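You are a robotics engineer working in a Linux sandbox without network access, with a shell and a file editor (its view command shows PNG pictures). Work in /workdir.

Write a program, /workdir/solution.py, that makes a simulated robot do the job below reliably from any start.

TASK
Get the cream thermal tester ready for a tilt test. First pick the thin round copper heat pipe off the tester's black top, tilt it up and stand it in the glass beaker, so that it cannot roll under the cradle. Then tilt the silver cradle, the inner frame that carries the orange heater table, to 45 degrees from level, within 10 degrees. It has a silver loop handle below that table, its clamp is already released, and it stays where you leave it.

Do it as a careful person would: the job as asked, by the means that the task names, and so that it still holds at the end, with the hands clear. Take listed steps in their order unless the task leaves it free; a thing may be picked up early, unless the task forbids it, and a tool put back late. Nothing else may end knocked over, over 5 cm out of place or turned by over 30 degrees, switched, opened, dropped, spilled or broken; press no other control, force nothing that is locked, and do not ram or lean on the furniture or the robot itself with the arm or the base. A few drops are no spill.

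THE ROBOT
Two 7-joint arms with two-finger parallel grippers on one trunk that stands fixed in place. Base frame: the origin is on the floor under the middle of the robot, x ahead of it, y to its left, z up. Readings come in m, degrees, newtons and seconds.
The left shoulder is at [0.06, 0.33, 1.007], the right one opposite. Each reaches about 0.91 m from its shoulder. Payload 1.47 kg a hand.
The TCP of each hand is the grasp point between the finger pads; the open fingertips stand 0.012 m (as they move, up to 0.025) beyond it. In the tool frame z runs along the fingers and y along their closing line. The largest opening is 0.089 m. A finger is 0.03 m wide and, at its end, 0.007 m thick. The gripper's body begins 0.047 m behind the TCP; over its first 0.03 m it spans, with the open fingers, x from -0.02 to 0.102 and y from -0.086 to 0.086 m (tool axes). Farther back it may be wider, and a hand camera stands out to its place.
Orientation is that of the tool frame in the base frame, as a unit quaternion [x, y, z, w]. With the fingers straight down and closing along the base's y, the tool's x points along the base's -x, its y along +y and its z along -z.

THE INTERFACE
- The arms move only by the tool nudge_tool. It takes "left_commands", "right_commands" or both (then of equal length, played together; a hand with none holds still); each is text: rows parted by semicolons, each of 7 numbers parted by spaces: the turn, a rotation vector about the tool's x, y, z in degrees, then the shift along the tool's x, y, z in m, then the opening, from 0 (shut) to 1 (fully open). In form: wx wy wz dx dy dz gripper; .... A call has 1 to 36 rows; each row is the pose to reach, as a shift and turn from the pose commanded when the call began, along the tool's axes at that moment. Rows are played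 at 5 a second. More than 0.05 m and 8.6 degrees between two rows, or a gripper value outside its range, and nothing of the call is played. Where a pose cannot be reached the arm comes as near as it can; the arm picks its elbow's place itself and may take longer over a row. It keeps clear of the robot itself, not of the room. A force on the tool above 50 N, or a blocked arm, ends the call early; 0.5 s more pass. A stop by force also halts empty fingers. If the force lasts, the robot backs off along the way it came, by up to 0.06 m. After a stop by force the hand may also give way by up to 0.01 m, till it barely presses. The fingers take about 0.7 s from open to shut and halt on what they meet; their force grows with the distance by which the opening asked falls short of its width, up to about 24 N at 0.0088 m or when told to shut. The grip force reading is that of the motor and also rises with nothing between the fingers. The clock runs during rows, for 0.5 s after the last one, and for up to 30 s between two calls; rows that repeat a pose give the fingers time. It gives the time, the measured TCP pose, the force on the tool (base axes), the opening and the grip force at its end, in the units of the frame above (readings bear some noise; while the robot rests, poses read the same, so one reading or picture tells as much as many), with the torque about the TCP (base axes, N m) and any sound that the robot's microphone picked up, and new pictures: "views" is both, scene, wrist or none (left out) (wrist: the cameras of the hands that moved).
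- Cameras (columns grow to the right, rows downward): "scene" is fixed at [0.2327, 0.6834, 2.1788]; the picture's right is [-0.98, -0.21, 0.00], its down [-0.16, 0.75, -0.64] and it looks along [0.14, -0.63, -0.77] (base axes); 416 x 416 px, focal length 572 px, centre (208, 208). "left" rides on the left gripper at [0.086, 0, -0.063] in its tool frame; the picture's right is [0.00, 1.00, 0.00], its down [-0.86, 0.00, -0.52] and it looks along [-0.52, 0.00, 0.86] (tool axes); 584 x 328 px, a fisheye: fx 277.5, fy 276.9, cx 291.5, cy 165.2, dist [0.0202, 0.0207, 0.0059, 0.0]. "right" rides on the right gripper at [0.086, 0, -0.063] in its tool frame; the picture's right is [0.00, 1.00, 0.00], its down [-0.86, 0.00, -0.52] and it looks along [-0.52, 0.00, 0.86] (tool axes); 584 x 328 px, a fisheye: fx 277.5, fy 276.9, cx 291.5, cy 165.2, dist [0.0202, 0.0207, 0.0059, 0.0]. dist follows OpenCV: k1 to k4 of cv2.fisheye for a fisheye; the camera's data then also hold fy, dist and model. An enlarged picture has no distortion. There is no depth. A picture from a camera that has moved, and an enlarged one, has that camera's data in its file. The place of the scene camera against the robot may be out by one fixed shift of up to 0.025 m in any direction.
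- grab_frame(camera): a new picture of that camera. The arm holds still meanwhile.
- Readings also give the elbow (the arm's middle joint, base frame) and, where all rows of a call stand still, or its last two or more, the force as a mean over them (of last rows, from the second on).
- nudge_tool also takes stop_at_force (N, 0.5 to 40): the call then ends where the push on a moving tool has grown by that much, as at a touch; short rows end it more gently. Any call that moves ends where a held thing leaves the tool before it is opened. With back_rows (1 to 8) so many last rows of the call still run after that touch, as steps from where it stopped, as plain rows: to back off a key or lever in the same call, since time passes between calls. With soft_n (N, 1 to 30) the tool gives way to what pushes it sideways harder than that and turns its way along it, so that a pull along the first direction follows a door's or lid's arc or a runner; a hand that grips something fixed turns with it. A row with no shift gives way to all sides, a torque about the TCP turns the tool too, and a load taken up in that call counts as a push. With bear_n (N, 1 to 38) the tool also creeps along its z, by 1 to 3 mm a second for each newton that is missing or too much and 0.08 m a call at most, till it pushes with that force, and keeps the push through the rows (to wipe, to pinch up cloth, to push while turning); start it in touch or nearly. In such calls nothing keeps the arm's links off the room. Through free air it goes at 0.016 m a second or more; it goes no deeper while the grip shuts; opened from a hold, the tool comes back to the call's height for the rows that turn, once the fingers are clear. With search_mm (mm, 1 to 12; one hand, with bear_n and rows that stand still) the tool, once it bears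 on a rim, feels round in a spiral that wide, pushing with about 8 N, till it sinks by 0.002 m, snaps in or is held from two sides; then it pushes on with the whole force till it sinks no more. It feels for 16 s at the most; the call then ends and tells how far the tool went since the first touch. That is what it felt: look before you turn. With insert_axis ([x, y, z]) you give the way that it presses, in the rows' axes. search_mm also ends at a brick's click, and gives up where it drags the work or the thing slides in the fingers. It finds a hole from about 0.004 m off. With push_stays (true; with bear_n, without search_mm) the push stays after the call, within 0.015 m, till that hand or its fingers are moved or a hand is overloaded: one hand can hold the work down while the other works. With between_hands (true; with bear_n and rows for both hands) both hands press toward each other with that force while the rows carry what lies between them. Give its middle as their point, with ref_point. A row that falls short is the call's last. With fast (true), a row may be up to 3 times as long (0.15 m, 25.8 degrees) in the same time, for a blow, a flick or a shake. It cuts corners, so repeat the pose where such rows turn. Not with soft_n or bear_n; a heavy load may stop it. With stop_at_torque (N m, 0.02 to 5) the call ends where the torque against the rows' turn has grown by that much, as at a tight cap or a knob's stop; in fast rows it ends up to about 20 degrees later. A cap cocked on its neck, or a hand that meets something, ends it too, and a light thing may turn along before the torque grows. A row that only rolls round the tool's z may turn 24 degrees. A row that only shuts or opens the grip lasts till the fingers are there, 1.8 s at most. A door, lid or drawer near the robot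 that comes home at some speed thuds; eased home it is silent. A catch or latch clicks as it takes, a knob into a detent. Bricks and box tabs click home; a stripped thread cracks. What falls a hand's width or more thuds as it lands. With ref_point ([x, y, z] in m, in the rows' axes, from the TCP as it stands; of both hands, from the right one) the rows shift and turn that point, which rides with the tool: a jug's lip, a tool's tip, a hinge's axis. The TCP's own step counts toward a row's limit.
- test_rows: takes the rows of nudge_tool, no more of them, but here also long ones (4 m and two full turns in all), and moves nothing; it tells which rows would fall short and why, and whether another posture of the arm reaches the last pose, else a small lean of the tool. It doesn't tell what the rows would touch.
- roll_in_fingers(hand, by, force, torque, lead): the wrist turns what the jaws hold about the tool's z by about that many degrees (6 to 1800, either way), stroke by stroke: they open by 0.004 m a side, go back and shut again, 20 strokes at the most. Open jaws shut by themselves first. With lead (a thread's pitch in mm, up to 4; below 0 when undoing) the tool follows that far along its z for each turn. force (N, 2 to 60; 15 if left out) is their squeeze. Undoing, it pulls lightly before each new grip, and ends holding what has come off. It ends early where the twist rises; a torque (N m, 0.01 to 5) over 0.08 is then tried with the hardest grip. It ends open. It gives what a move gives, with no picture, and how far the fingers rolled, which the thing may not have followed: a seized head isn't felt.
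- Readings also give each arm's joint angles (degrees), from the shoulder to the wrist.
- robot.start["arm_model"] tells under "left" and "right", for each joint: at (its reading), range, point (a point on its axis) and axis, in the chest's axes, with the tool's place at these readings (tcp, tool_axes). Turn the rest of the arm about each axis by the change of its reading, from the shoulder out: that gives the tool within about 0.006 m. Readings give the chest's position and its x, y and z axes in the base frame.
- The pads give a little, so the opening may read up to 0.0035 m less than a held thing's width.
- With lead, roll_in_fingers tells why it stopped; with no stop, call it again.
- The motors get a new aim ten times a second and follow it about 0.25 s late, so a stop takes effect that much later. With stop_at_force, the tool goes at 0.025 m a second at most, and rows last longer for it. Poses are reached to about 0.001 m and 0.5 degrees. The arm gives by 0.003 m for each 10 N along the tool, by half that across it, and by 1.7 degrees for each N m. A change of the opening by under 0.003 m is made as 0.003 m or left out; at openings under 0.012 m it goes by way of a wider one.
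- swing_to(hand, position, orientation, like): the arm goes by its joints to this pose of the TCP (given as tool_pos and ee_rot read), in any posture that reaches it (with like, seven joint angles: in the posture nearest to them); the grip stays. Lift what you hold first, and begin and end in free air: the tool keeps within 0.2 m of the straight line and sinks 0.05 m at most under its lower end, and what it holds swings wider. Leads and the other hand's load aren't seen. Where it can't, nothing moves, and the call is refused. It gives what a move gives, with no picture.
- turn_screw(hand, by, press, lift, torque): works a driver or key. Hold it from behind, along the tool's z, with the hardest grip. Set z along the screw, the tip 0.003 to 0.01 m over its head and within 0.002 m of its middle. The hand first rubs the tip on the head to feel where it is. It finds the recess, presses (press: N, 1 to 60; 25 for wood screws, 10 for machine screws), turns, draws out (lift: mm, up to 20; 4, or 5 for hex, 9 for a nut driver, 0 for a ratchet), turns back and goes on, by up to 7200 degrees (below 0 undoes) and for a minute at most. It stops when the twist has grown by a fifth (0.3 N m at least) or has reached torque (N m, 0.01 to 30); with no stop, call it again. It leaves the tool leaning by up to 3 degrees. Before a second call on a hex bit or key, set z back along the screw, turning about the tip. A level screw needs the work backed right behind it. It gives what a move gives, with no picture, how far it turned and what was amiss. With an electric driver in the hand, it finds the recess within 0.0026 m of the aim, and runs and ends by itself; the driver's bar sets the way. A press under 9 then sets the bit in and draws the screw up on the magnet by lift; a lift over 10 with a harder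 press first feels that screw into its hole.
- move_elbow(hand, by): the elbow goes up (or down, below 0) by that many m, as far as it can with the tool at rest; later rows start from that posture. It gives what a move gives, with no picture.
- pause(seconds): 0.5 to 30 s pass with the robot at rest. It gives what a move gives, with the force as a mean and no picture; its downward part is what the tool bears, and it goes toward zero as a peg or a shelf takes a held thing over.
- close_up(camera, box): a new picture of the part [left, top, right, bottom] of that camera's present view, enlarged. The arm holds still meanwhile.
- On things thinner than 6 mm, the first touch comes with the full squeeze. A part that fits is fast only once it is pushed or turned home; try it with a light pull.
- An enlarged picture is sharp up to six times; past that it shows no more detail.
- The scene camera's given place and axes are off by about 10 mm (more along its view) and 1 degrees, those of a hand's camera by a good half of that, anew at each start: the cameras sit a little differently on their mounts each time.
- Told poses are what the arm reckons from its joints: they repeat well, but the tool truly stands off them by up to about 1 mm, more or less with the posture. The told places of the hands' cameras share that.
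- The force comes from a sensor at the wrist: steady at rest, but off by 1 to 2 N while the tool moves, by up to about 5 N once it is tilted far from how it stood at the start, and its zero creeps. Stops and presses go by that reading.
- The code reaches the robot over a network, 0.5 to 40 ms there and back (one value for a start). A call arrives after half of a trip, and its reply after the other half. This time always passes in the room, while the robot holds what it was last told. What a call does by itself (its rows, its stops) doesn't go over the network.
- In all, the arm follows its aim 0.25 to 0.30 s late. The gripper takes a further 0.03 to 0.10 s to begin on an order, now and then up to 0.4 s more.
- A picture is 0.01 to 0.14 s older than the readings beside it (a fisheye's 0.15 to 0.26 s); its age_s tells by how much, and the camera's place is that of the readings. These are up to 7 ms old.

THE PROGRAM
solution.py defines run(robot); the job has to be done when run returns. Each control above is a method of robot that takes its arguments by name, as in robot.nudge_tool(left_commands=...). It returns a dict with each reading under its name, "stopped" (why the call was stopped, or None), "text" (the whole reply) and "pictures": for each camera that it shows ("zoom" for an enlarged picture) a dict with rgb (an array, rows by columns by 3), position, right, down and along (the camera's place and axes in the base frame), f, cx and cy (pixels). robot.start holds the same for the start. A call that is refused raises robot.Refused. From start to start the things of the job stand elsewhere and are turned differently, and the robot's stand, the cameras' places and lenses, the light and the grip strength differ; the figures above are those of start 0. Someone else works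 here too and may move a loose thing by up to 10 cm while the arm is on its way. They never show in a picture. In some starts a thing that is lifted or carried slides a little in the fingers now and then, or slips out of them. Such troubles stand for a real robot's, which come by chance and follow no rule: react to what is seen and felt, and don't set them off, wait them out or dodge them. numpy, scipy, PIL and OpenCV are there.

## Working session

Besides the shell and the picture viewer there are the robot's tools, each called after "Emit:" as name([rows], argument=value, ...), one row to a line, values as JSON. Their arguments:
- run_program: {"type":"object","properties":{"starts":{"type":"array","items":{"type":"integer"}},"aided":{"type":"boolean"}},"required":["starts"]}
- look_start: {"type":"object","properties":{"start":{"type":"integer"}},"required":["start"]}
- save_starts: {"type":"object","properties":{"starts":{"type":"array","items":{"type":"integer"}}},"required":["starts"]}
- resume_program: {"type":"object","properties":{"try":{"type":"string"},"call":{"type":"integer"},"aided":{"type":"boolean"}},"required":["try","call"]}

Start 0 reads:
clock: 0.0
left_tool_pos: [0.3268, 0.3301, 1.2293]
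left_ee_rot: [0.0, 1.0, 0.0, 0.0]
left_ft_force: [0.0, 0.0, 0.0]
left_torque: [0.0, 0.0, 0.0]
left_opening: 0.0888
left_gripper_force: 0.0
left_joint angles: [69.6, -43.5, -30.8, 98.6, -23.7, 118.5, -145.6]
left_elbow: [0.026, 0.4981, 1.25]
right_tool_pos: [0.3271, -0.3301, 1.2289]
right_ee_rot: [0.0, 1.0, 0.0, 0.0]
right_ft_force: [0.0, 0.0, 0.0]
right_torque: [0.0, 0.0, 0.0]
right_opening: 0.0888
right_gripper_force: 0.0
right_joint angles: [-51.5, -37.5, 25.5, 99.7, 16.7, 114.1, 156.2]
right_elbow: [-0.0101, -0.2062, 1.2679]
chest position: [0.0001, 0.0, 1.007]
chest axes: [[1.0, 0.0, 0.0], [0.0, 1.0, 0.0], [0.0, 0.0, 1.0]]
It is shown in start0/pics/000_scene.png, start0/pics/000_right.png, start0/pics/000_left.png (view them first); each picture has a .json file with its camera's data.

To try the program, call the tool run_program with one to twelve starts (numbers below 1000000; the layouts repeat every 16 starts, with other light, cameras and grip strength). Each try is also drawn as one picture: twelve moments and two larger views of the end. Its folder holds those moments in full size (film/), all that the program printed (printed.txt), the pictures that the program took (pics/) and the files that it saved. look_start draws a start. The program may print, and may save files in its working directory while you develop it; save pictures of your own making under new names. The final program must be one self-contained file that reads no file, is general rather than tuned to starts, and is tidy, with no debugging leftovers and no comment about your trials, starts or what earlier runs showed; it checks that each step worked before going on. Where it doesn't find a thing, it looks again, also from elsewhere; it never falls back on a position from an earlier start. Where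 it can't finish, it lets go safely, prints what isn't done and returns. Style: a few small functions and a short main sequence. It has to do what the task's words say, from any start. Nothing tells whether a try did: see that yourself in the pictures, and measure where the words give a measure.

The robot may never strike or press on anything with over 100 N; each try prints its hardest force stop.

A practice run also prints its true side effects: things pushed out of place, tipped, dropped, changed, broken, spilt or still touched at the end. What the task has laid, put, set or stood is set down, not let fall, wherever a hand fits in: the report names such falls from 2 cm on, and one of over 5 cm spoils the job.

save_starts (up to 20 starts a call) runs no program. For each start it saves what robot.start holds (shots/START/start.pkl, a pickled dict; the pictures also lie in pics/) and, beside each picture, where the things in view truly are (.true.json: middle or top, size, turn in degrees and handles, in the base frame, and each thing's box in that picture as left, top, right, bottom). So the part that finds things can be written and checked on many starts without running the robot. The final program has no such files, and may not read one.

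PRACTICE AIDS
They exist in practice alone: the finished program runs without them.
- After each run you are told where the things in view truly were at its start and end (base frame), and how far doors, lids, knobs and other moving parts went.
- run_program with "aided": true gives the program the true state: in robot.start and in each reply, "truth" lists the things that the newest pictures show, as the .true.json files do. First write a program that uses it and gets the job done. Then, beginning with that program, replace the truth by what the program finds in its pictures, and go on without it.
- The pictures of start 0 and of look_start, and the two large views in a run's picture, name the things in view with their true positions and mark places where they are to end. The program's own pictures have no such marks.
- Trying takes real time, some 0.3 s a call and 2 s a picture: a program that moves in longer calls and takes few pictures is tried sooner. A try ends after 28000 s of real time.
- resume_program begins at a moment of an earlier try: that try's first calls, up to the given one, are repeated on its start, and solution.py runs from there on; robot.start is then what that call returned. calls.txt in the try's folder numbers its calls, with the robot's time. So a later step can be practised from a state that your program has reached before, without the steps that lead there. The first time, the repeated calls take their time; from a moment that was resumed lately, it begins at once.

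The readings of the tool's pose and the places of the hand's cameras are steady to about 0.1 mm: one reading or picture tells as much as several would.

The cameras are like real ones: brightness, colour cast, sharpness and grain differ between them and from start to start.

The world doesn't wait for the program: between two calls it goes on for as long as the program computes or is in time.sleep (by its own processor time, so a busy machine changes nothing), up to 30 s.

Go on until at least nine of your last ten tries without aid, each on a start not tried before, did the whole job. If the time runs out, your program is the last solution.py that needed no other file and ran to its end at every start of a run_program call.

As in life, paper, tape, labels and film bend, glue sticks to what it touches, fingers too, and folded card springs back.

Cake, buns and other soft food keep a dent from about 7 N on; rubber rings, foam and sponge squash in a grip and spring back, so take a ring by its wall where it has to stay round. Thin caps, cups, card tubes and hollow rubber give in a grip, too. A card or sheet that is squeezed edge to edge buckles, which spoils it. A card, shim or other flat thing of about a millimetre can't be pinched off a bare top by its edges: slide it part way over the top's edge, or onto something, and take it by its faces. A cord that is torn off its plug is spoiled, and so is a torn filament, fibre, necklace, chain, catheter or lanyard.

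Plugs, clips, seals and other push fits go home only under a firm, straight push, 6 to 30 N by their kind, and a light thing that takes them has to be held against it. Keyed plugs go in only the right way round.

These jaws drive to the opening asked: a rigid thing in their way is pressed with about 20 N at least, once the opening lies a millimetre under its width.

```bash
cd /workdir; ls -laR . | head -50; cat start0/pics/*.json
```

```text
.:
total 16
drwxr-xr-x  4 agent agent 4096 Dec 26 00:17 .
drwxr-xr-x 22 root  root  4096 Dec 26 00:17 ..
drwxr-xr-x  2 agent agent 4096 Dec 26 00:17 pics
drwxr-xr-x  3 agent agent 4096 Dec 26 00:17 start0

./pics:
total 8
drwxr-xr-x 2 agent agent 4096 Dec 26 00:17 .
drwxr-xr-x 4 agent agent 4096 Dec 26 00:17 ..

./start0:
total 12
drwxr-xr-x 3 agent agent 4096 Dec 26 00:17 .
drwxr-xr-x 4 agent agent 4096 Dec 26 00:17 ..
drwxr-xr-x 2 agent agent 4096 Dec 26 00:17 pics

./start0/pics:
total 884
drwxr-xr-x 2 agent agent   4096 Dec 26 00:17 .
drwxr-xr-x 3 agent agent   4096 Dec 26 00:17 ..
-rw-r--r-- 1 agent agent    269 Jan  1  1970 000_left.json
-rw-r--r-- 1 agent agent 306411 Jan  1  1970 000_left.png
-rw-r--r-- 1 agent agent    268 Jan  1  1970 000_right.json
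-rw-r--r-- 1 agent agent 307590 Jan  1  1970 000_right.png
-rw-r--r-- 1 agent agent    198 Jan  1  1970 000_scene.json
-rw-r--r-- 1 agent agent 265378 Jan  1  1970 000_scene.png
{"position": [0.2411, 0.3304, 1.2932], "right": [-0.0003, 1.0, -0.0011], "down": [0.8562, 0.0009, 0.5165], "along": [0.5165, -0.0008, -0.8562], "f": 277.5, "cx": 291.5, "cy": 165.2, "fy": 276.9, "dist": [0.0202, 0.0207, 0.0059, 0.0], "model": "fisheye", "age_s": 0.226}{"position": [0.2413, -0.3298, 1.2915], "right": [0.0004, 1.0, -0.0009], "down": [0.8558, 0.0002, 0.5173], "along": [0.5173, -0.001, -0.8558], "f": 277.5, "cx": 291.5, "cy": 165.2, "fy": 276.9, "dist": [0.0202, 0.0207, 0.0059, 0.0], "model": "fisheye", "age_s": 0.171}{"position": [0.2327, 0.6834, 2.1788], "right": [-0.9772, -0.2125, 0.0], "down": [-0.163, 0.7496, -0.6416], "along": [0.1363, -0.6269, -0.7671], "f": 571.5, "cx": 208.0, "cy": 208.0, "age_s": 0.023}
```

View /workdir/start0/pics/000_scene.png

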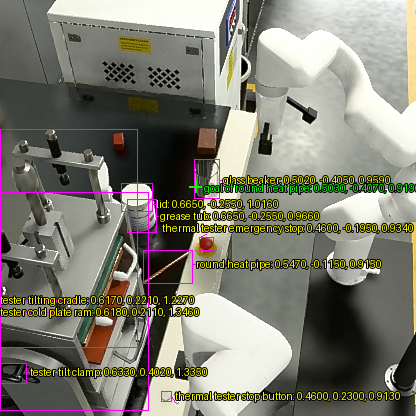

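View /workdir/start0/pics/000_right.png

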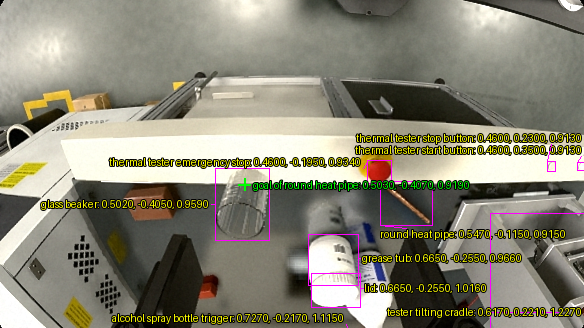

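View /workdir/start0/pics/000_left.png

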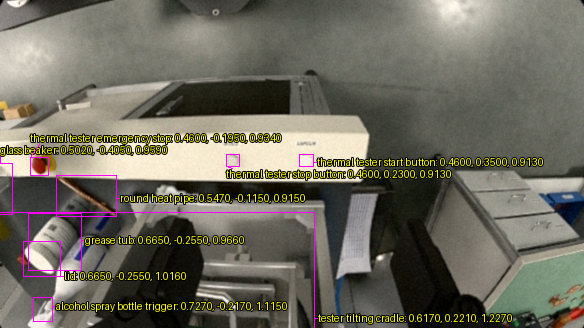

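Emit:
save_starts(starts=[0,1,2,3,4,5,6,7,8,9,10,11,12,13,14,15])

```text
shots/0: start.pkl, pics/000_scene.true.json, pics/000_right.true.json, pics/000_left.true.json
shots/1: start.pkl, pics/000_scene.true.json, pics/000_right.true.json, pics/000_left.true.json
shots/2: start.pkl, pics/000_scene.true.json, pics/000_right.true.json, pics/000_left.true.json
shots/3: start.pkl, pics/000_scene.true.json, pics/000_right.true.json, pics/000_left.true.json
shots/4: start.pkl, pics/000_scene.true.json, pics/000_right.true.json, pics/000_left.true.json
shots/5: start.pkl, pics/000_scene.true.json, pics/000_right.true.json, pics/000_left.true.json
shots/6: start.pkl, pics/000_scene.true.json, pics/000_right.true.json, pics/000_left.true.json
shots/7: start.pkl, pics/000_scene.true.json, pics/000_right.true.json, pics/000_left.true.json
shots/8: start.pkl, pics/000_scene.true.json, pics/000_right.true.json, pics/000_left.true.json
shots/9: start.pkl, pics/000_scene.true.json, pics/000_right.true.json, pics/000_left.true.json
shots/10: start.pkl, pics/000_scene.true.json, pics/000_right.true.json, pics/000_left.true.json
shots/11: start.pkl, pics/000_scene.true.json, pics/000_right.true.json, pics/000_left.true.json
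shots/12: start.pkl, pics/000_scene.true.json, pics/000_right.true.json, pics/000_left.true.json
shots/13: start.pkl, pics/000_scene.true.json, pics/000_right.true.json, pics/000_left.true.json
shots/14: start.pkl, pics/000_scene.true.json, pics/000_right.true.json, pics/000_left.true.json
shots/15: start.pkl, pics/000_scene.true.json, pics/000_right.true.json, pics/000_left.true.json
```

Emit:
look_start(start=1)

```text
clock: 0.0
left_tool_pos: [0.4343, 0.3303, 1.2291]
left_ee_rot: [0.0, 1.0, -0.001, 0.0]
left_ft_force: [0.0, 0.0, 0.0]
left_torque: [0.0, 0.0, 0.0]
left_opening: 0.0888
left_gripper_force: 0.1
left_joint angles: [93.7, -36.3, -53.1, 82.7, -32.0, 117.0, -149.1]
left_elbow: [0.1119, 0.4748, 1.262]
right_tool_pos: [0.3273, -0.3301, 1.2294]
right_ee_rot: [0.001, 1.0, 0.001, 0.0]
right_ft_force: [0.0, 0.0, 0.0]
right_torque: [0.0, 0.0, 0.0]
right_opening: 0.0888
right_gripper_force: 0.0
right_joint angles: [80.2, -48.1, -32.5, 97.7, -28.1, 122.2, -138.6]
right_elbow: [0.0561, -0.5199, 1.2361]
chest position: [0.0001, 0.0001, 1.0069]
chest axes: [[1.0, 0.0, 0.0], [0.0, 1.0, 0.0], [0.0, 0.0, 1.0]]
pictures: runs/002_start1/pics/000_scene.png, runs/002_start1/pics/000_right.png, runs/002_start1/pics/000_left.png
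```

```bash
cd /workdir; ls -R shots/0 runs; cat shots/0/pics/*.true.json; python3 -c "
import pickle
d=pickle.load(open('shots/0/start.pkl','rb'))
for k,v in d.items():
    if k=='pictures':
        for c,p in v.items(): print(c,{a:(b.shape if hasattr(b,'shape') else b) for a,b in p.items()})
    else: print(k,repr(v))
"; nproc; free -g; python3 -V; pip list 2>/dev/null
```

```text
runs:
002_start1

runs/002_start1:
pics

runs/002_start1/pics:
000_left.json
000_left.png
000_right.json
000_right.png
000_scene.json
000_scene.png

shots/0:
pics
start.pkl

shots/0/pics:
000_left.json
000_left.png
000_left.true.json
000_right.json
000_right.png
000_right.true.json
000_scene.json
000_scene.png
000_scene.true.json
{"time_s": 0.0, "things": [{"name": "round heat pipe", "centre": [0.547, -0.115, 0.915], "size": [0.16, 0.008, 0.008], "yaw": -129.0, "tilt": 1, "foot_top_z": [0.91, 0.92], "box": [56, 175, 116, 216]}, {"name": "glass beaker", "centre": [0.502, -0.405, 0.959], "size": [0.075, 0.071, 0.095], "yaw": -62.0, "tilt": 0, "foot_top_z": [0.912, 1.007], "box": [-37, 163, 12, 214]}, {"name": "tester tilting cradle", "centre": [0.617, 0.221, 1.227], "handles": [[0.499, 0.215, 1.14]], "moves": "turns", "axis": [0.0, 1.0, 0.0], "pivot": [0.622, 0.21, 1.28], "now": -0.0, "shut_open": [0.0, 90.0], "box": [-32, 212, 314, 502]}, {"name": "tester tilt clamp", "centre": [0.633, 0.402, 1.335], "handles": [[0.647, 0.408, 1.335]], "moves": "turns", "axis": [0.0, -1.0, 0.0], "pivot": [0.622, 0.383, 1.335], "now": 90.0, "shut_open": [0.0, 90.0]}, {"name": "tester cold plate ram", "centre": [0.618, 0.211, 1.346], "moves": "slides", "axis": [0.0, 0.0, -1.0], "now": 0.0, "shut_open": [0.0, 0.093]}, {"name": "thermal tester start button", "centre": [0.46, 0.35, 0.913], "handles": [[0.46, 0.35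, 0.918]], "moves": "slides", "axis": [0.0, 0.0, -1.0], "now": -0.0, "shut_open": [0.0, 0.004], "box": [299, 154, 313, 166]}, {"name": "thermal tester emergency stop", "centre": [0.46, -0.195, 0.934], "handles": [[0.46, -0.195, 0.939]], "moves": "slides", "axis": [0.0, 0.0, -1.0], "now": 0.0, "shut_open": [0.0, 0.008], "box": [30, 157, 48, 175]}, {"name": "thermal tester stop button", "centre": [0.46, 0.23, 0.913], "handles": [[0.46, 0.23, 0.918]], "moves": "slides", "axis": [0.0, 0.0, -1.0], "now": -0.0, "shut_open": [0.0, 0.004], "box": [226, 154, 239, 166]}, {"name": "lid", "centre": [0.665, -0.255, 1.016], "size": [0.084, 0.083, 0.02], "yaw": -145.0, "tilt": 0, "foot_top_z": [1.006, 1.026], "box": [23, 241, 60, 276]}, {"name": "alcohol spray bottle trigger", "centre": [0.727, -0.217, 1.115], "handles": [[0.729, -0.223, 1.11]], "moves": "turns", "axis": [0.94, 0.34, 0.0], "pivot": [0.725, -0.213, 1.138], "now": -0.0, "shut_open": [0.0, 20.0], "box": [33, 297, 52, 321]}, {"name": "grease tub", "centre": [0.665, -0.255, 0.966], "size": [0.086, 0.086, 0.113], "yaw": -145.0, "tilt": 0, "foot_top_z": [0.91, 1.023], "box": [28, 213, 81, 270]}]}{"time_s": 0.0, "things": [{"name": "round heat pipe", "centre": [0.547, -0.115, 0.915], "size": [0.16, 0.008, 0.008], "yaw": -129.0, "tilt": 1, "foot_top_z": [0.91, 0.92], "box": [380, 181, 432, 225]}, {"name": "glass beaker", "centre": [0.502, -0.405, 0.959], "size": [0.075, 0.071, 0.095], "yaw": -62.0, "tilt": 0, "foot_top_z": [0.912, 1.007], "box": [215, 168, 269, 240]}, {"name": "tester tilting cradle", "centre": [0.617, 0.221, 1.227], "handles": [[0.499, 0.215, 1.14]], "moves": "turns", "axis": [0.0, 1.0, 0.0], "pivot": [0.622, 0.21, 1.28], "now": -0.0, "shut_open": [0.0, 90.0], "box": [490, 213, 627, 406]}, {"name": "tester tilt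 clamp", "centre": [0.633, 0.402, 1.335], "handles": [[0.647, 0.408, 1.335]], "moves": "turns", "axis": [0.0, -1.0, 0.0], "pivot": [0.622, 0.383, 1.335], "now": 90.0, "shut_open": [0.0, 90.0]}, {"name": "tester cold plate ram", "centre": [0.618, 0.211, 1.346], "moves": "slides", "axis": [0.0, 0.0, -1.0], "now": 0.0, "shut_open": [0.0, 0.093]}, {"name": "thermal tester start button", "centre": [0.46, 0.35, 0.913], "handles": [[0.46, 0.35, 0.918]], "moves": "slides", "axis": [0.0, 0.0, -1.0], "now": -0.0, "shut_open": [0.0, 0.004], "box": [577, 162, 585, 170]}, {"name": "thermal tester emergency stop", "centre": [0.46, -0.195, 0.934], "handles": [[0.46, -0.195, 0.939]], "moves": "slides", "axis": [0.0, 0.0, -1.0], "now": 0.0, "shut_open": [0.0, 0.008], "box": [367, 160, 391, 183]}, {"name": "thermal tester stop button", "centre": [0.46, 0.23, 0.913], "handles": [[0.46, 0.23, 0.918]], "moves": "slides", "axis": [0.0, 0.0, -1.0], "now": -0.0, "shut_open": [0.0, 0.004], "box": [547, 161, 555, 171]}, {"name": "lid", "centre": [0.665, -0.255, 1.016], "size": [0.084, 0.083, 0.02], "yaw": -145.0, "tilt": 0, "foot_top_z": [1.006, 1.026], "box": [311, 273, 360, 307]}, {"name": "alcohol spray bottle trigger", "centre": [0.727, -0.217, 1.115], "handles": [[0.729, -0.223, 1.11]], "moves": "turns", "axis": [0.94, 0.34, 0.0], "pivot": [0.725, -0.213, 1.138], "now": -0.0, "shut_open": [0.0, 20.0], "box": [350, 339, 365, 363]}, {"name": "grease tub", "centre": [0.665, -0.255, 0.966], "size": [0.086, 0.086, 0.113], "yaw": -145.0, "tilt": 0, "foot_top_z": [0.91, 1.023], "box": [308, 234, 358, 285]}]}{"time_s": 0.0, "things": [{"name": "round heat pipe", "centre": [0.547, -0.115, 0.915], "size": [0.16, 0.008, 0.008], "yaw": -129.0, "tilt": 1, "foot_top_z": [0.91, 0.92], "box": [143, 250, 192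, 283]}, {"name": "glass beaker", "centre": [0.502, -0.405, 0.959], "size": [0.075, 0.071, 0.095], "yaw": -62.0, "tilt": 0, "foot_top_z": [0.912, 1.007], "box": [194, 159, 219, 198]}, {"name": "tester tilting cradle", "centre": [0.617, 0.221, 1.227], "handles": [[0.499, 0.215, 1.14]], "moves": "turns", "axis": [0.0, 1.0, 0.0], "pivot": [0.622, 0.21, 1.28], "now": -0.0, "shut_open": [0.0, 90.0], "box": [0, 192, 148, 410]}, {"name": "tester tilt clamp", "centre": [0.633, 0.402, 1.335], "handles": [[0.647, 0.408, 1.335]], "moves": "turns", "axis": [0.0, -1.0, 0.0], "pivot": [0.622, 0.383, 1.335], "now": 90.0, "shut_open": [0.0, 90.0], "box": [0, 363, 26, 383]}, {"name": "tester cold plate ram", "centre": [0.618, 0.211, 1.346], "moves": "slides", "axis": [0.0, 0.0, -1.0], "now": 0.0, "shut_open": [0.0, 0.093], "box": [0, 129, 137, 347]}, {"name": "thermal tester start button", "centre": [0.46, 0.35, 0.913], "handles": [[0.46, 0.35, 0.918]], "moves": "slides", "axis": [0.0, 0.0, -1.0], "now": -0.0, "shut_open": [0.0, 0.004]}, {"name": "thermal tester emergency stop", "centre": [0.46, -0.195, 0.934], "handles": [[0.46, -0.195, 0.939]], "moves": "slides", "axis": [0.0, 0.0, -1.0], "now": 0.0, "shut_open": [0.0, 0.008], "box": [199, 237, 213, 250]}, {"name": "thermal tester stop button", "centre": [0.46, 0.23, 0.913], "handles": [[0.46, 0.23, 0.918]], "moves": "slides", "axis": [0.0, 0.0, -1.0], "now": -0.0, "shut_open": [0.0, 0.004], "box": [161, 391, 171, 401]}, {"name": "lid", "centre": [0.665, -0.255, 1.016], "size": [0.084, 0.083, 0.02], "yaw": -145.0, "tilt": 0, "foot_top_z": [1.006, 1.026], "box": [121, 183, 152, 211]}, {"name": "alcohol spray bottle trigger", "centre": [0.727, -0.217, 1.115], "handles": [[0.729, -0.223, 1.11]], "moves": "turns", "axis": [0.94, 0.34, 0.0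], "pivot": [0.725, -0.213, 1.138], "now": -0.0, "shut_open": [0.0, 20.0]}, {"name": "grease tub", "centre": [0.665, -0.255, 0.966], "size": [0.086, 0.086, 0.113], "yaw": -145.0, "tilt": 0, "foot_top_z": [0.91, 1.023], "box": [127, 199, 156, 232]}]}stopped None
text 'clock: 0.0\nleft_tool_pos: [0.3268, 0.3301, 1.2293]\nleft_ee_rot: [0.0, 1.0, 0.0, 0.0]\nleft_ft_force: [0.0, 0.0, 0.0]\nleft_torque: [0.0, 0.0, 0.0]\nleft_opening: 0.0888\nleft_gripper_force: 0.0\nleft_joint angles: [69.6, -43.5, -30.8, 98.6, -23.7, 118.5, -145.6]\nleft_elbow: [0.026, 0.4981, 1.25]\nright_tool_pos: [0.3271, -0.3301, 1.2289]\nright_ee_rot: [0.0, 1.0, 0.0, 0.0]\nright_ft_force: [0.0, 0.0, 0.0]\nright_torque: [0.0, 0.0, 0.0]\nright_opening: 0.0888\nright_gripper_force: 0.0\nright_joint angles: [-51.5, -37.5, 25.5, 99.7, 16.7, 114.1, 156.2]\nright_elbow: [-0.0101, -0.2062, 1.2679]\nchest position: [0.0001, 0.0, 1.007]\nchest axes: [[1.0, 0.0, 0.0], [0.0, 1.0, 0.0], [0.0, 0.0, 1.0]]'
clock 0.0
left_tool_pos [0.3268, 0.3301, 1.2293]
left_ee_rot [0.0, 1.0, 0.0, 0.0]
left_ft_force [0.0, 0.0, 0.0]
left_torque [0.0, 0.0, 0.0]
left_opening 0.0888
left_gripper_force 0.0
left_joint angles [69.6, -43.5, -30.8, 98.6, -23.7, 118.5, -145.6]
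left_elbow [0.026, 0.4981, 1.25]
right_tool_pos [0.3271, -0.3301, 1.2289]
right_ee_rot [0.0, 1.0, 0.0, 0.0]
right_ft_force [0.0, 0.0, 0.0]
right_torque [0.0, 0.0, 0.0]
right_opening 0.0888
right_gripper_force 0.0
right_joint angles [-51.5, -37.5, 25.5, 99.7, 16.7, 114.1, 156.2]
right_elbow [-0.0101, -0.2062, 1.2679]
chest position [0.0001, 0.0, 1.007]
chest axes [[1.0, 0.0, 0.0], [0.0, 1.0, 0.0], [0.0, 0.0, 1.0]]
scene {'position': (3,), 'right': (3,), 'down': (3,), 'along': (3,), 'f': 571.5, 'cx': 208.0, 'cy': 208.0, 'age_s': 0.023, 'rgb': (416, 416, 3)}
right {'position': (3,), 'right': (3,), 'down': (3,), 'along': (3,), 'f': 277.5, 'cx': 291.5, 'cy': 165.2, 'fy': 276.9, 'dist': (4,), 'model': 'fisheye', 'age_s': 0.171, 'rgb': (328, 584, 3)}
left {'position': (3,), 'right': (3,), 'down': (3,), 'along': (3,), 'f': 277.5, 'cx': 291.5, 'cy': 165.2, 'fy': 276.9, 'dist': (4,), 'model': 'fisheye', 'age_s': 0.226, 'rgb': (328, 584, 3)}
arm_model {'left': {'at': [69.58, -43.55, -30.83, 98.56, -23.69, 118.54, -145.61], 'range': [[-175.0, 175.0], [-116.0, 118.0], [-175.0, 175.0], [-3.0, 181.0], [-175.0, 175.0], [-95.0, 178.0], [-175.0, 175.0]], 'point': [[0.06, 0.33, 0.0], [0.06, 0.33, 0.0], [-0.0104, 0.5192, 0.2124], [0.0262, 0.4979, 0.2434], [0.2642, 0.3729, 0.4692], [0.2642, 0.3729, 0.4692], [0.3269, 0.33, 0.3722]], 'axis': [[0.0, 0.0, -1.0], [0.9372, 0.3489, 0.0], [0.2404, -0.6457, -0.7248], [0.6752, 0.6476, -0.353], [-0.7254, 0.4961, -0.4772], [0.5645, 0.8254, 0.0], [0.0006, -0.0004, 1.0]], 'slides': [False, False, False, False, False, False, False], 'tcp': [0.3268, 0.33, 0.2224], 'tool_axes': [[-1.0, -0.0004, 0.0006], [-0.0004, 1.0, 0.0004], [-0.0006, 0.0004, -1.0]]}, 'right': {'at': [-51.47, -37.48, 25.47, 99.7, 16.69, 114.05, 156.23], 'range': [[-175.0, 175.0], [-116.0,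 118.0], [-175.0, 175.0], [-3.0, 181.0], [-175.0, 175.0], [-95.0, 178.0], [-175.0, 175.0]], 'point': [[0.06, -0.33, 0.0], [0.06, -0.33, 0.0], [-0.0511, -0.1905, 0.2325], [-0.01, -0.2059, 0.2614], [0.2574, -0.2995, 0.4688], [0.2574, -0.2995, 0.4688], [0.327, -0.3302, 0.3718]], 'axis': [[0.0, 0.0, 1.0], [0.7822, 0.623, 0.0], [-0.3791, 0.476, 0.7936], [0.4936, 0.8294, -0.2617], [0.8354, -0.3685, 0.4078], [0.4033, 0.9151, 0.0006], [0.0004, 0.0005, -1.0]], 'slides': [False, False, False, False, False, False, False], 'tcp': [0.3271, -0.3301, 0.222], 'tool_axes': [[-1.0, 0.0002, -0.0004], [0.0002, 1.0, 0.0005], [0.0004, 0.0005, -1.0]]}}
2
               total        used        free      shared  buff/cache   available
Mem:               3           0           3           0           0           3
Swap:              0           0           0
Python 3.13.15
```

```bash
cd /workdir; python3 -c "
import json,pickle,numpy as np
for s in range(16):
    T={}
    for c in ['scene','left','right']:
        for t in json.load(open(f'shots/{s}/pics/000_{c}.true.json'))['things']: T.setdefault(t['name'],t)
    d=pickle.load(open(f'shots/{s}/start.pkl','rb'))
    print('==',s,d['left_tool_pos'],d['right_tool_pos'],d['chest position'],d['pictures']['scene']['position'],d['pictures']['scene']['along'],d['pictures']['scene']['f'])
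    print('    ',d['left_joint angles'],d['right_joint angles'])
    for n,t in T.items():
        print('   ',n,{k:v for k,v in t.items() if k in('centre','size','yaw','tilt','handles','axis','pivot','now')})
" > truth.txt; head -150 truth.txt; python3 -c "import scipy,cv2,numpy,PIL;print(scipy.__version__,cv2.__version__,numpy.__version__)"; python3 -c "import matplotlib"; python3 -c "import sklearn"; python3 -c "import torch"; which gcc
```

```text
== 0 [0.3268, 0.3301, 1.2293] [0.3271, -0.3301, 1.2289] [0.0001, 0.0, 1.007] [0.2327 0.6834 2.1788] [ 0.1363 -0.6269 -0.7671] 571.5
     [69.6, -43.5, -30.8, 98.6, -23.7, 118.5, -145.6] [-51.5, -37.5, 25.5, 99.7, 16.7, 114.1, 156.2]
    round heat pipe {'centre': [0.547, -0.115, 0.915], 'size': [0.16, 0.008, 0.008], 'yaw': -129.0, 'tilt': 1}
    glass beaker {'centre': [0.502, -0.405, 0.959], 'size': [0.075, 0.071, 0.095], 'yaw': -62.0, 'tilt': 0}
    tester tilting cradle {'centre': [0.617, 0.221, 1.227], 'handles': [[0.499, 0.215, 1.14]], 'axis': [0.0, 1.0, 0.0], 'pivot': [0.622, 0.21, 1.28], 'now': -0.0}
    tester tilt clamp {'centre': [0.633, 0.402, 1.335], 'handles': [[0.647, 0.408, 1.335]], 'axis': [0.0, -1.0, 0.0], 'pivot': [0.622, 0.383, 1.335], 'now': 90.0}
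    tester cold plate ram {'centre': [0.618, 0.211, 1.346], 'axis': [0.0, 0.0, -1.0], 'now': 0.0}
    thermal tester start button {'centre': [0.46, 0.35, 0.913], 'handles': [[0.46, 0.35, 0.918]], 'axis': [0.0, 0.0, -1.0], 'now': -0.0}
    thermal tester emergency stop {'centre': [0.46, -0.195, 0.934], 'handles': [[0.46, -0.195, 0.939]], 'axis': [0.0, 0.0, -1.0], 'now': 0.0}
    thermal tester stop button {'centre': [0.46, 0.23, 0.913], 'handles': [[0.46, 0.23, 0.918]], 'axis': [0.0, 0.0, -1.0], 'now': -0.0}
    lid {'centre': [0.665, -0.255, 1.016], 'size': [0.084, 0.083, 0.02], 'yaw': -145.0, 'tilt': 0}
    alcohol spray bottle trigger {'centre': [0.727, -0.217, 1.115], 'handles': [[0.729, -0.223, 1.11]], 'axis': [0.94, 0.34, 0.0], 'pivot': [0.725, -0.213, 1.138], 'now': -0.0}
    grease tub {'centre': [0.665, -0.255, 0.966], 'size': [0.086, 0.086, 0.113], 'yaw': -145.0, 'tilt': 0}
== 1 [0.4343, 0.3303, 1.2291] [0.3273, -0.3301, 1.2294] [0.0001, 0.0001, 1.0069] [0.4987 0.5375 1.9251] [-0.1403 -0.6271 -0.7662] 571.5
     [93.7, -36.3, -53.1, 82.7, -32.0, 117.0, -149.1] [80.2, -48.1, -32.5, 97.7, -28.1, 122.2, -138.6]
    round heat pipe {'centre': [0.627, -0.288, 0.914], 'size': [0.16, 0.008, 0.008], 'yaw': -98.0, 'tilt': 0}
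    glass beaker {'centre': [0.494, -0.329, 0.959], 'size': [0.075, 0.071, 0.095], 'yaw': -103.0, 'tilt': 0}
    tester tilting cradle {'centre': [0.667, 0.171, 1.227], 'handles': [[0.549, 0.165, 1.14]], 'axis': [0.0, 1.0, 0.0], 'pivot': [0.672, 0.16, 1.28], 'now': -0.0}
    tester cold plate ram {'centre': [0.668, 0.161, 1.346], 'axis': [0.0, 0.0, -1.0], 'now': 0.0}
    thermal tester start button {'centre': [0.51, 0.3, 0.913], 'handles': [[0.51, 0.3, 0.918]], 'axis': [0.0, 0.0, -1.0], 'now': -0.0}
    thermal tester emergency stop {'centre': [0.51, -0.245, 0.934], 'handles': [[0.51, -0.245, 0.939]], 'axis': [0.0, 0.0, -1.0], 'now': 0.0}
    thermal tester stop button {'centre': [0.51, 0.18, 0.913], 'handles': [[0.51, 0.18, 0.918]], 'axis': [0.0, 0.0, -1.0], 'now': -0.0}
    lid {'centre': [0.715, -0.305, 1.016], 'size': [0.084, 0.083, 0.02], 'yaw': -145.0, 'tilt': 0}
== 2 [0.327, 0.3303, 1.2294] [0.1947, -0.2549, 1.3778] [-0.0, -0.0001, 1.0069] [-0.0615 -0.8032  1.8548] [ 0.472   0.5508 -0.6884] 478.6
     [66.1, -42.2, -30.0, 98.8, -22.3, 117.5, -147.8] [59.4, -21.8, -11.1, 55.4, -7.3, 145.7, -137.0]
    round heat pipe {'centre': [0.46, -0.63, 0.914], 'size': [0.16, 0.008, 0.008], 'yaw': 142.0, 'tilt': 0}
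    glass beaker {'centre': [0.381, -0.502, 0.957], 'size': [0.075, 0.071, 0.095], 'yaw': 178.0, 'tilt': 0}
    tester tilting cradle {'centre': [0.592, -0.351, 1.227], 'handles': [[0.505, -0.271, 1.14]], 'axis': [0.71, 0.71, 0.0], 'pivot': [0.588, -0.362, 1.28], 'now': -0.0}
    tester cold plate ram {'centre': [0.586, -0.358, 1.346], 'axis': [0.0, 0.0, -1.0], 'now': 0.0}
== 3 [0.3272, 0.33, 1.2296] [0.3268, -0.3293, 1.229] [-0.0001, -0.0001, 1.0073] [ 0.4824 -0.7837  1.7508] [-0.0634  0.7649 -0.641 ] 344.6
     [69.6, -43.5, -30.8, 98.5, -23.7, 118.5, -145.6] [-51.4, -37.5, 25.5, 99.7, 16.7, 114.1, 156.2]
    round heat pipe {'centre': [0.52, -0.072, 0.915], 'size': [0.16, 0.008, 0.008], 'yaw': -125.0, 'tilt': 2}
    glass beaker {'centre': [0.569, -0.406, 0.957], 'size': [0.075, 0.071, 0.095], 'yaw': 17.0, 'tilt': 0}
    tester tilting cradle {'centre': [0.617, 0.221, 1.227], 'handles': [[0.499, 0.215, 1.14]], 'axis': [0.0, 1.0, 0.0], 'pivot': [0.622, 0.21, 1.28], 'now': -0.0}
    tester cold plate ram {'centre': [0.618, 0.211, 1.346], 'axis': [0.0, 0.0, -1.0], 'now': 0.0}
    thermal tester start button {'centre': [0.46, 0.35, 0.913], 'handles': [[0.46, 0.35, 0.918]], 'axis': [0.0, 0.0, -1.0], 'now': -0.0}
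    thermal tester emergency stop {'centre': [0.46, -0.195, 0.934], 'handles': [[0.46, -0.195, 0.939]], 'axis': [0.0, 0.0, -1.0], 'now': 0.0}
    thermal tester stop button {'centre': [0.46, 0.23, 0.913], 'handles': [[0.46, 0.23, 0.918]], 'axis': [0.0, 0.0, -1.0], 'now': -0.0}
    lid {'centre': [0.665, -0.255, 1.016], 'size': [0.084, 0.083, 0.02], 'yaw': -145.0, 'tilt': 0}
    alcohol spray bottle trigger {'centre': [0.727, -0.217, 1.115], 'handles': [[0.729, -0.223, 1.11]], 'axis': [0.94, 0.34, 0.0], 'pivot': [0.725, -0.213, 1.138], 'now': -0.0}
    grease tub {'centre': [0.665, -0.255, 0.966], 'size': [0.086, 0.086, 0.113], 'yaw': -145.0, 'tilt': 0}
== 4 [0.3272, 0.3301, 1.2295] [0.327, -0.3303, 1.2295] [-0.0001, 0.0001, 1.007] [ 0.5498 -0.8414  1.6959] [-0.2007  0.7711 -0.6043] 339.3
     [69.6, -43.5, -30.8, 98.5, -23.7, 118.5, -145.6] [-51.5, -37.5, 25.5, 99.6, 16.7, 114.1, 156.2]
    round heat pipe {'centre': [0.473, 0.031, 0.916], 'size': [0.16, 0.008, 0.008], 'yaw': -48.0, 'tilt': 0}
    glass beaker {'centre': [0.557, -0.436, 0.957], 'size': [0.075, 0.071, 0.095], 'yaw': -118.0, 'tilt': 0}
    tester tilting cradle {'centre': [0.617, 0.171, 1.227], 'handles': [[0.499, 0.165, 1.14]], 'axis': [0.0, 1.0, 0.0], 'pivot': [0.622, 0.16, 1.28], 'now': -0.0}
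    thermal tester emergency stop {'centre': [0.46, -0.245, 0.934], 'handles': [[0.46, -0.245, 0.939]], 'axis': [0.0, 0.0, -1.0], 'now': 0.0}
    thermal tester start button {'centre': [0.46, 0.3, 0.913], 'handles': [[0.46, 0.3, 0.918]], 'axis': [0.0, 0.0, -1.0], 'now': -0.0}
    tester cold plate ram {'centre': [0.618, 0.161, 1.346], 'axis': [0.0, 0.0, -1.0], 'now': 0.0}
    thermal tester stop button {'centre': [0.46, 0.18, 0.913], 'handles': [[0.46, 0.18, 0.918]], 'axis': [0.0, 0.0, -1.0], 'now': -0.0}
    lid {'centre': [0.665, -0.305, 1.016], 'size': [0.084, 0.083, 0.02], 'yaw': -145.0, 'tilt': 0}
    alcohol spray bottle trigger {'centre': [0.727, -0.267, 1.115], 'handles': [[0.729, -0.273, 1.11]], 'axis': [0.94, 0.34, 0.0], 'pivot': [0.725, -0.263, 1.138], 'now': -0.0}
    grease tub {'centre': [0.665, -0.305, 0.966], 'size': [0.086, 0.086, 0.113], 'yaw': -145.0, 'tilt': 0}
== 5 [0.3272, 0.3303, 1.2297] [0.3268, -0.3306, 1.2291] [-0.0002, 0.0001, 1.007] [0.0848 0.4374 1.929 ] [ 0.3558 -0.5236 -0.7741] 571.5
     [69.6, -43.6, -30.8, 98.5, -23.8, 118.5, -145.7] [-51.4, -37.4, 25.4, 99.6, 16.6, 114.2, 156.3]
    round heat pipe {'centre': [0.513, -0.331, 0.916], 'size': [0.16, 0.008, 0.008], 'yaw': -7.0, 'tilt': 1}
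    glass beaker {'centre': [0.467, -0.108, 0.959], 'size': [0.075, 0.071, 0.095], 'yaw': -123.0, 'tilt': 0}
    tester tilting cradle {'centre': [0.617, 0.171, 1.227], 'handles': [[0.499, 0.165, 1.14]], 'axis': [0.0, 1.0, 0.0], 'pivot': [0.622, 0.16, 1.28], 'now': -0.0}
    thermal tester emergency stop {'centre': [0.46, -0.245, 0.934], 'handles': [[0.46, -0.245, 0.939]], 'axis': [0.0, 0.0, -1.0], 'now': 0.0}
    thermal tester start button {'centre': [0.46, 0.3, 0.913], 'handles': [[0.46, 0.3, 0.918]], 'axis': [0.0, 0.0, -1.0], 'now': -0.0}
    tester cold plate ram {'centre': [0.618, 0.161, 1.346], 'axis': [0.0, 0.0, -1.0], 'now': 0.0}
    thermal tester stop button {'centre': [0.46, 0.18, 0.913], 'handles': [[0.46, 0.18, 0.918]], 'axis': [0.0, 0.0, -1.0], 'now': -0.0}
    lid {'centre': [0.665, -0.305, 1.016], 'size': [0.084, 0.083, 0.02], 'yaw': -145.0, 'tilt': 0}
    alcohol spray bottle trigger {'centre': [0.727, -0.267, 1.115], 'handles': [[0.729, -0.273, 1.11]], 'axis': [0.94, 0.34, 0.0], 'pivot': [0.725, -0.263, 1.138], 'now': -0.0}
    grease tub {'centre': [0.665, -0.305, 0.966], 'size': [0.086, 0.086, 0.113], 'yaw': -145.0, 'tilt': 0}
== 6 [0.434, 0.33, 1.2297] [0.3272, -0.33, 1.2298] [0.0, -0.0, 1.0071] [0.4453 0.4312 2.003 ] [-0.0681 -0.5771 -0.8138] 504.6
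     [93.7, -36.3, -53.0, 82.7, -32.0, 117.0, -149.1] [80.3, -48.1, -32.4, 97.6, -28.1, 122.2, -138.7]
    round heat pipe {'centre': [0.592, -0.166, 0.915], 'size': [0.16, 0.008, 0.008], 'yaw': -45.0, 'tilt': 1}
    glass beaker {'centre': [0.656, -0.529, 0.957], 'size': [0.075, 0.071, 0.095], 'yaw': -147.0, 'tilt': 0}
    tester tilting cradle {'centre': [0.667, 0.171, 1.227], 'handles': [[0.549, 0.165, 1.14]], 'axis': [0.0, 1.0, 0.0], 'pivot': [0.672, 0.16, 1.28], 'now': -0.0}
    tester cold plate ram {'centre': [0.668, 0.161, 1.346], 'axis': [0.0, 0.0, -1.0], 'now': 0.0}
    thermal tester start button {'centre': [0.51, 0.3, 0.913], 'handles': [[0.51, 0.3, 0.918]], 'axis': [0.0, 0.0, -1.0], 'now': -0.0}
    thermal tester emergency stop {'centre': [0.51, -0.245, 0.934], 'handles': [[0.51, -0.245, 0.939]], 'axis': [0.0, 0.0, -1.0], 'now': 0.0}
    thermal tester stop button {'centre': [0.51, 0.18, 0.913], 'handles': [[0.51, 0.18, 0.918]], 'axis': [0.0, 0.0, -1.0], 'now': -0.0}
    lid {'centre': [0.715, -0.305, 1.016], 'size': [0.084, 0.083, 0.02], 'yaw': -145.0, 'tilt': 0}
== 7 [0.3268, 0.3305, 1.2293] [0.2792, -0.1573, 1.3766] [-0.0001, -0.0, 1.0068] [ 0.7029 -0.7124  1.6592] [-0.4307  0.6885 -0.5835] 356.1
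     [50.3, -37.1, -25.1, 99.7, -16.2, 114.0, -157.0] [31.6, 6.8, 9.8, 25.3, -2.1, 147.9, -140.5]
    round heat pipe {'centre': [0.453, -0.027, 0.916], 'size': [0.16, 0.008, 0.008], 'yaw': 72.0, 'tilt': 0}
    glass beaker {'centre': [0.466, -0.37, 0.959], 'size': [0.075, 0.071, 0.095], 'yaw': -147.0, 'tilt': 0}
    force stand {'centre': [-2.319, 0.927, 0.975], 'size': [0.315, 0.377, 0.25], 'yaw': 90.0, 'tilt': 0}
    tester tilting cradle {'centre': [0.617, 0.121, 1.227], 'handles': [[0.499, 0.115, 1.14]], 'axis': [0.0, 1.0, 0.0], 'pivot': [0.622, 0.11, 1.28], 'now': -0.0}
    thermal tester start button {'centre': [0.46, 0.25, 0.913], 'handles': [[0.46, 0.25, 0.918]], 'axis': [0.0, 0.0, -1.0], 'now': -0.0}
    tester cold plate ram {'centre': [0.618, 0.111, 1.346], 'axis': [0.0, 0.0, -1.0], 'now': 0.0}
    thermal tester stop button {'centre': [0.46, 0.13, 0.913], 'handles': [[0.46, 0.13, 0.918]], 'axis': [0.0, 0.0, -1.0], 'now': -0.0}
== 8 [0.3268, 0.3307, 1.2298] [0.1774, -0.2667, 1.378] [-0.0002, 0.0, 1.007] [-0.8999 -0.294   1.88  ] [ 0.8444  0.0569 -0.5327] 449.1
     [54.5, -38.4, -26.6, 99.4, -17.8, 114.7, -154.6] [55.6, -24.2, -8.6, 56.8, -6.2, 147.0, -137.5]
    round heat pipe {'centre': [0.373, -0.564, 0.914], 'size': [0.16, 0.008, 0.008], 'yaw': -36.0, 'tilt': 0}
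    glass beaker {'centre': [0.093, -0.643, 0.959], 'size': [0.075, 0.071, 0.095], 'yaw': -3.0, 'tilt': 2}
    tester tilting cradle {'centre': [0.522, -0.351, 1.227], 'handles': [[0.434, -0.271, 1.14]], 'axis': [0.71, 0.71, 0.0], 'pivot': [0.518, -0.362, 1.28], 'now': -0.0}
    tester cold plate ram {'centre': [0.516, -0.358, 1.346], 'axis': [0.0, 0.0, -1.0], 'now': 0.0}
== 9 [0.2791, 0.157, 1.3765] [0.3272, -0.3299, 1.2296] [0.0001, -0.0001, 1.007] [ 0.4684 -0.7109  1.7651] [-0.0193  0.7928 -0.6092] 457.4
     [27.9, 7.9, 16.5, 23.5, -4.3, 148.7, -139.4] [80.3, -48.1, -32.4, 97.7, -28.1, 122.2, -138.6]
    round heat pipe {'centre': [0.468, -0.111, 0.916], 'size': [0.16, 0.008, 0.008], 'yaw': -108.0, 'tilt': 0}
    glass beaker {'centre': [0.673, -0.151, 0.957], 'size': [0.075, 0.071, 0.095], 'yaw': 53.0, 'tilt': 0}
    tester tilting cradle {'centre': [0.617, 0.121, 1.227], 'handles': [[0.499, 0.115, 1.14]], 'axis': [0.0, 1.0, 0.0], 'pivot': [0.622, 0.11, 1.28], 'now': -0.0}
    thermal tester emergency stop {'centre': [0.46, -0.295, 0.934], 'handles': [[0.46, -0.295, 0.939]], 'axis': [0.0, 0.0, -1.0], 'now': 0.0}
    tester cold plate ram {'centre': [0.618, 0.111, 1.346], 'axis': [0.0, 0.0, -1.0], 'now': 0.0}
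    tester tilt clamp {'centre': [0.633, 0.302, 1.335], 'handles': [[0.647, 0.308, 1.335]], 'axis': [0.0, -1.0, 0.0], 'pivot': [0.622, 0.283, 1.335], 'now': 90.0}
    lid {'centre': [0.665, -0.355, 1.016], 'size': [0.084, 0.083, 0.02], 'yaw': -145.0, 'tilt': 0}
    alcohol spray bottle trigger {'centre': [0.727, -0.317, 1.115], 'handles': [[0.729, -0.323, 1.11]], 'axis': [0.94, 0.34, 0.0], 'pivot': [0.725, -0.313, 1.138], 'now': -0.0}
    grease tub {'centre': [0.665, -0.355, 0.966], 'size': [0.086, 0.086, 0.113], 'yaw': -145.0, 'tilt': 0}
== 10 [0.4332, 0.3307, 1.2296] [0.3269, -0.3298, 1.2295] [0.0, -0.0001, 1.0068] [-0.0805  0.6787  2.0687] [ 0.4054 -0.6068 -0.6837] 571.5
     [93.6, -36.2, -53.0, 82.7, -32.1, 117.2, -149.2] [80.2, -48.0, -32.4, 97.7, -28.0, 122.2, -138.6]
    round heat pipe {'centre': [0.551, -0.067, 0.915], 'size': [0.16, 0.008, 0.008], 'yaw': 159.0, 'tilt': 1}
    glass beaker {'centre': [0.511, -0.401, 0.959], 'size': [0.075, 0.071, 0.095], 'yaw': -30.0, 'tilt': 3}
    tester tilting cradle {'centre': [0.617, 0.171, 1.227], 'handles': [[0.499, 0.165, 1.14]], 'axis': [0.0, 1.0, 0.0], 'pivot': [0.622, 0.16, 1.28], 'now': -0.0}
    tester cold plate ram {'centre': [0.618, 0.161, 1.346], 'axis': [0.0, 0.0, -1.0], 'now': 0.0}
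    thermal tester start button {'centre': [0.46, 0.3, 0.913], 'handles': [[0.46, 0.3, 0.918]], 'axis': [0.0, 0.0, -1.0], 'now': -0.0}
    thermal tester emergency stop {'centre': [0.46, -0.245, 0.934], 'handles': [[0.46, -0.245, 0.939]], 'axis': [0.0, 0.0, -1.0], 'now': 0.0}
    thermal tester stop button {'centre': [0.46, 0.18, 0.913], 'handles': [[0.46, 0.18, 0.918]], 'axis': [0.0, 0.0, -1.0], 'now': -0.0}
    lid {'centre': [0.665, -0.305, 1.016], 'size': [0.084, 0.083, 0.02], 'yaw': -145.0, 'tilt': 0}
    alcohol spray bottle trigger {'centre': [0.727, -0.267, 1.115], 'handles': [[0.729, -0.273, 1.11]], 'axis': [0.94, 0.34, 0.0], 'pivot': [0.725, -0.263, 1.138], 'now': -0.0}
    grease tub {'centre': [0.665, -0.305, 0.966], 'size': [0.086, 0.086, 0.113], 'yaw': -145.0, 'tilt': 0}
== 11 [0.2699, 0.1728, 1.3777] [0.3269, -0.3303, 1.2292] [0.0001, -0.0001, 1.0071] [ 0.5936 -0.5689  1.8404] [-0.2428  0.6687 -0.7027] 463.2
     [23.9, -0.2, 12.8, 35.6, 0.1, 144.7, -143.2] [-51.5, -37.4, 25.5, 99.7, 16.7, 114.1, 156.2]
    round heat pipe {'centre': [0.519, 0.027, 0.916], 'size': [0.16, 0.008, 0.008], 'yaw': 87.0, 'tilt': 0}
    glass beaker {'centre': [0.493, -0.139, 0.959], 'size': [0.075, 0.071, 0.095], 'yaw': 100.0, 'tilt': 0}
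    tester tilting cradle {'centre': [0.667, 0.171, 1.227], 'handles': [[0.549, 0.165, 1.14]], 'axis': [0.0, 1.0, 0.0], 'pivot': [0.672, 0.16, 1.28], 'now': -0.0}
    thermal tester emergency stop {'centre': [0.51, -0.245, 0.934], 'handles': [[0.51, -0.245, 0.939]], 'axis': [0.0, 0.0, -1.0], 'now': 0.0}
    tester cold plate ram {'centre': [0.668, 0.161, 1.346], 'axis': [0.0, 0.0, -1.0], 'now': 0.0}
    lid {'centre': [0.715, -0.305, 1.016], 'size': [0.084, 0.083, 0.02], 'yaw': -145.0, 'tilt': 0}
== 12 [0.327, 0.3306, 1.2294] [0.3272, -0.3302, 1.2297] [-0.0002, 0.0002, 1.007] [ 0.0801 -0.7101  1.8342] [ 0.3852  0.6469 -0.6582] 394.2
     [95.3, -55.3, -32.3, 96.0, -34.4, 129.1, -127.7] [80.2, -48.1, -32.4, 97.7, -28.1, 122.2, -138.6]
    round heat pipe {'centre': [0.471, -0.285, 0.916], 'size': [0.16, 0.008, 0.008], 'yaw': -148.0, 'tilt': 0}
    glass beaker {'centre': [0.558, -0.48, 0.957], 'size': [0.075, 0.071, 0.095], 'yaw': 16.0, 'tilt': 0}
    tester tilting cradle {'centre': [0.617, 0.221, 1.227], 'handles': [[0.499, 0.215, 1.14]], 'axis': [0.0, 1.0, 0.0], 'pivot': [0.622, 0.21, 1.28], 'now': -0.0}
    tester cold plate ram {'centre': [0.618, 0.211, 1.346], 'axis': [0.0, 0.0, -1.0], 'now': 0.0}
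    thermal tester start button {'centre': [0.46, 0.35, 0.913], 'handles': [[0.46, 0.35, 0.918]], 'axis': [0.0, 0.0, -1.0], 'now': -0.0}
    thermal tester emergency stop {'centre': [0.46, -0.195, 0.934], 'handles': [[0.46, -0.195, 0.939]], 'axis': [0.0, 0.0, -1.0], 'now': 0.0}
    thermal tester stop button {'centre': [0.46, 0.23, 0.913], 'handles': [[0.46, 0.23, 0.918]], 'axis': [0.0, 0.0, -1.0], 'now': -0.0}
    lid {'centre': [0.665, -0.255, 1.016], 'size': [0.084, 0.083, 0.02], 'yaw': -145.0, 'tilt': 0}
    alcohol spray bottle trigger {'centre': [0.727, -0.217, 1.115], 'handles': [[0.729, -0.223, 1.11]], 'axis': [0.94, 0.34, 0.0], 'pivot': [0.725, -0.213, 1.138], 'now': -0.0}
    grease tub {'centre': [0.665, -0.255, 0.966], 'size': [0.086, 0.086, 0.113], 'yaw': -145.0, 'tilt': 0}
== 13 [0.2736, 0.1667, 1.3779] [0.3271, -0.33, 1.2292] [0.0003, -0.0001, 1.0071] [ 0.4117 -0.5983  1.8345] [-0.1601  0.6693 -0.7256] 376.4
     [16.4, 2.6, 23.8, 31.7, -1.8, 145.8, -141.2] [-51.5, -37.4, 25.5, 99.6, 16.7, 114.1, 156.2]
    round heat pipe {'centre': [0.441, -0.037, 0.916], 'size': [0.16, 0.008, 0.008], 'yaw': -24.0, 'tilt': 0}
    glass beaker {'centre': [0.409, -0.262, 0.959], 'size': [0.075, 0.071, 0.095], 'yaw': 171.0, 'tilt': 0}
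    tester tilting cradle {'centre': [0.567, 0.221, 1.227], 'handles': [[0.449, 0.215, 1.14]], 'axis': [0.0, 1.0, 0.0], 'pivot': [0.572, 0.21, 1.28], 'now': -0.0}
    tester cold plate ram {'centre': [0.568, 0.211, 1.346], 'axis': [0.0, 0.0, -1.0], 'now': 0.0}
    thermal tester emergency stop {'centre': [0.41, -0.195, 0.934], 'handles': [[0.41, -0.195, 0.939]], 'axis': [0.0, 0.0, -1.0], 'now': 0.0}
    lid {'centre': [0.615, -0.255, 1.016], 'size': [0.084, 0.083, 0.02], 'yaw': -145.0, 'tilt': 0}
    alcohol spray bottle trigger {'centre': [0.677, -0.217, 1.115], 'handles': [[0.679, -0.223, 1.11]], 'axis': [0.94, 0.34, 0.0], 'pivot': [0.675, -0.213, 1.138], 'now': -0.0}
    grease tub {'centre': [0.615, -0.255, 0.966], 'size': [0.086, 0.086, 0.113], 'yaw': -145.0, 'tilt': 0}
    alcohol spray bottle {'centre': [0.665, -0.185, 1.035], 'size': [0.105, 0.07, 0.25], 'yaw': 110.0, 'tilt': 0}
    insulating block {'centre': [0.495, -0.6, 0.925], 'size': [0.09, 0.055, 0.03], 'yaw': -82.0, 'tilt': 0}
== 14 [0.3265, 0.3307, 1.2299] [0.3271, -0.3299, 1.229] [-0.0002, -0.0001, 1.007] [0.2026 0.4321 1.8999] [ 0.2292 -0.6108 -0.7579] 571.5
     [69.5, -43.7, -30.8, 98.5, -23.7, 118.6, -145.8] [-51.4, -37.4, 25.5, 99.7, 16.7, 114.1, 156.2]
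    round heat pipe {'centre': [0.473, -0.078, 0.916], 'size': [0.16, 0.008, 0.008], 'yaw': -157.0, 'tilt': 0}
    glass beaker {'centre': [0.459, -0.399, 0.959], 'size': [0.075, 0.071, 0.095], 'yaw': 118.0, 'tilt': 0}
    tester tilting cradle {'centre': [0.617, 0.171, 1.227], 'handles': [[0.499, 0.165, 1.14]], 'axis': [0.0, 1.0, 0.0], 'pivot': [0.622, 0.16, 1.28], 'now': -0.0}
1.16.1 4.12.0 2.3.5Traceback (most recent call last):
  File "<string>", line 1, in <module>
    import matplotlib
ModuleNotFoundError: No module named 'matplotlib'
Traceback (most recent call last):
  File "<string>", line 1, in <module>
    import sklearn
ModuleNotFoundError: No module named 'sklearn'
Traceback (most recent call last):
  File "<string>", line 1, in <module>
    import torch
ModuleNotFoundError: No module named 'torch'
which: no gcc in (/usr/local/sbin:/usr/local/bin:/usr/sbin:/usr/bin:/sbin:/bin)
```

```bash
cd /workdir; mkdir -p v; python3 -c "
import pickle,numpy as np,cv2
D=[pickle.load(open(f'shots/{s}/start.pkl','rb')) for s in range(16)]
im=np.vstack([np.hstack([D[r*4+c]['pictures']['scene']['rgb'] for c in range(4)]) for r in range(4)])
cv2.imwrite('v/scenes.png',im[...,::-1])
for cam in ['left','right']:
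  im=np.vstack([np.hstack([D[r*3+c]['pictures'][cam]['rgb'] for c in range(3)]) for r in range(5)])
  cv2.imwrite(f'v/{cam}s.png',im[...,::-1])
"
```

```text
(no output)
```

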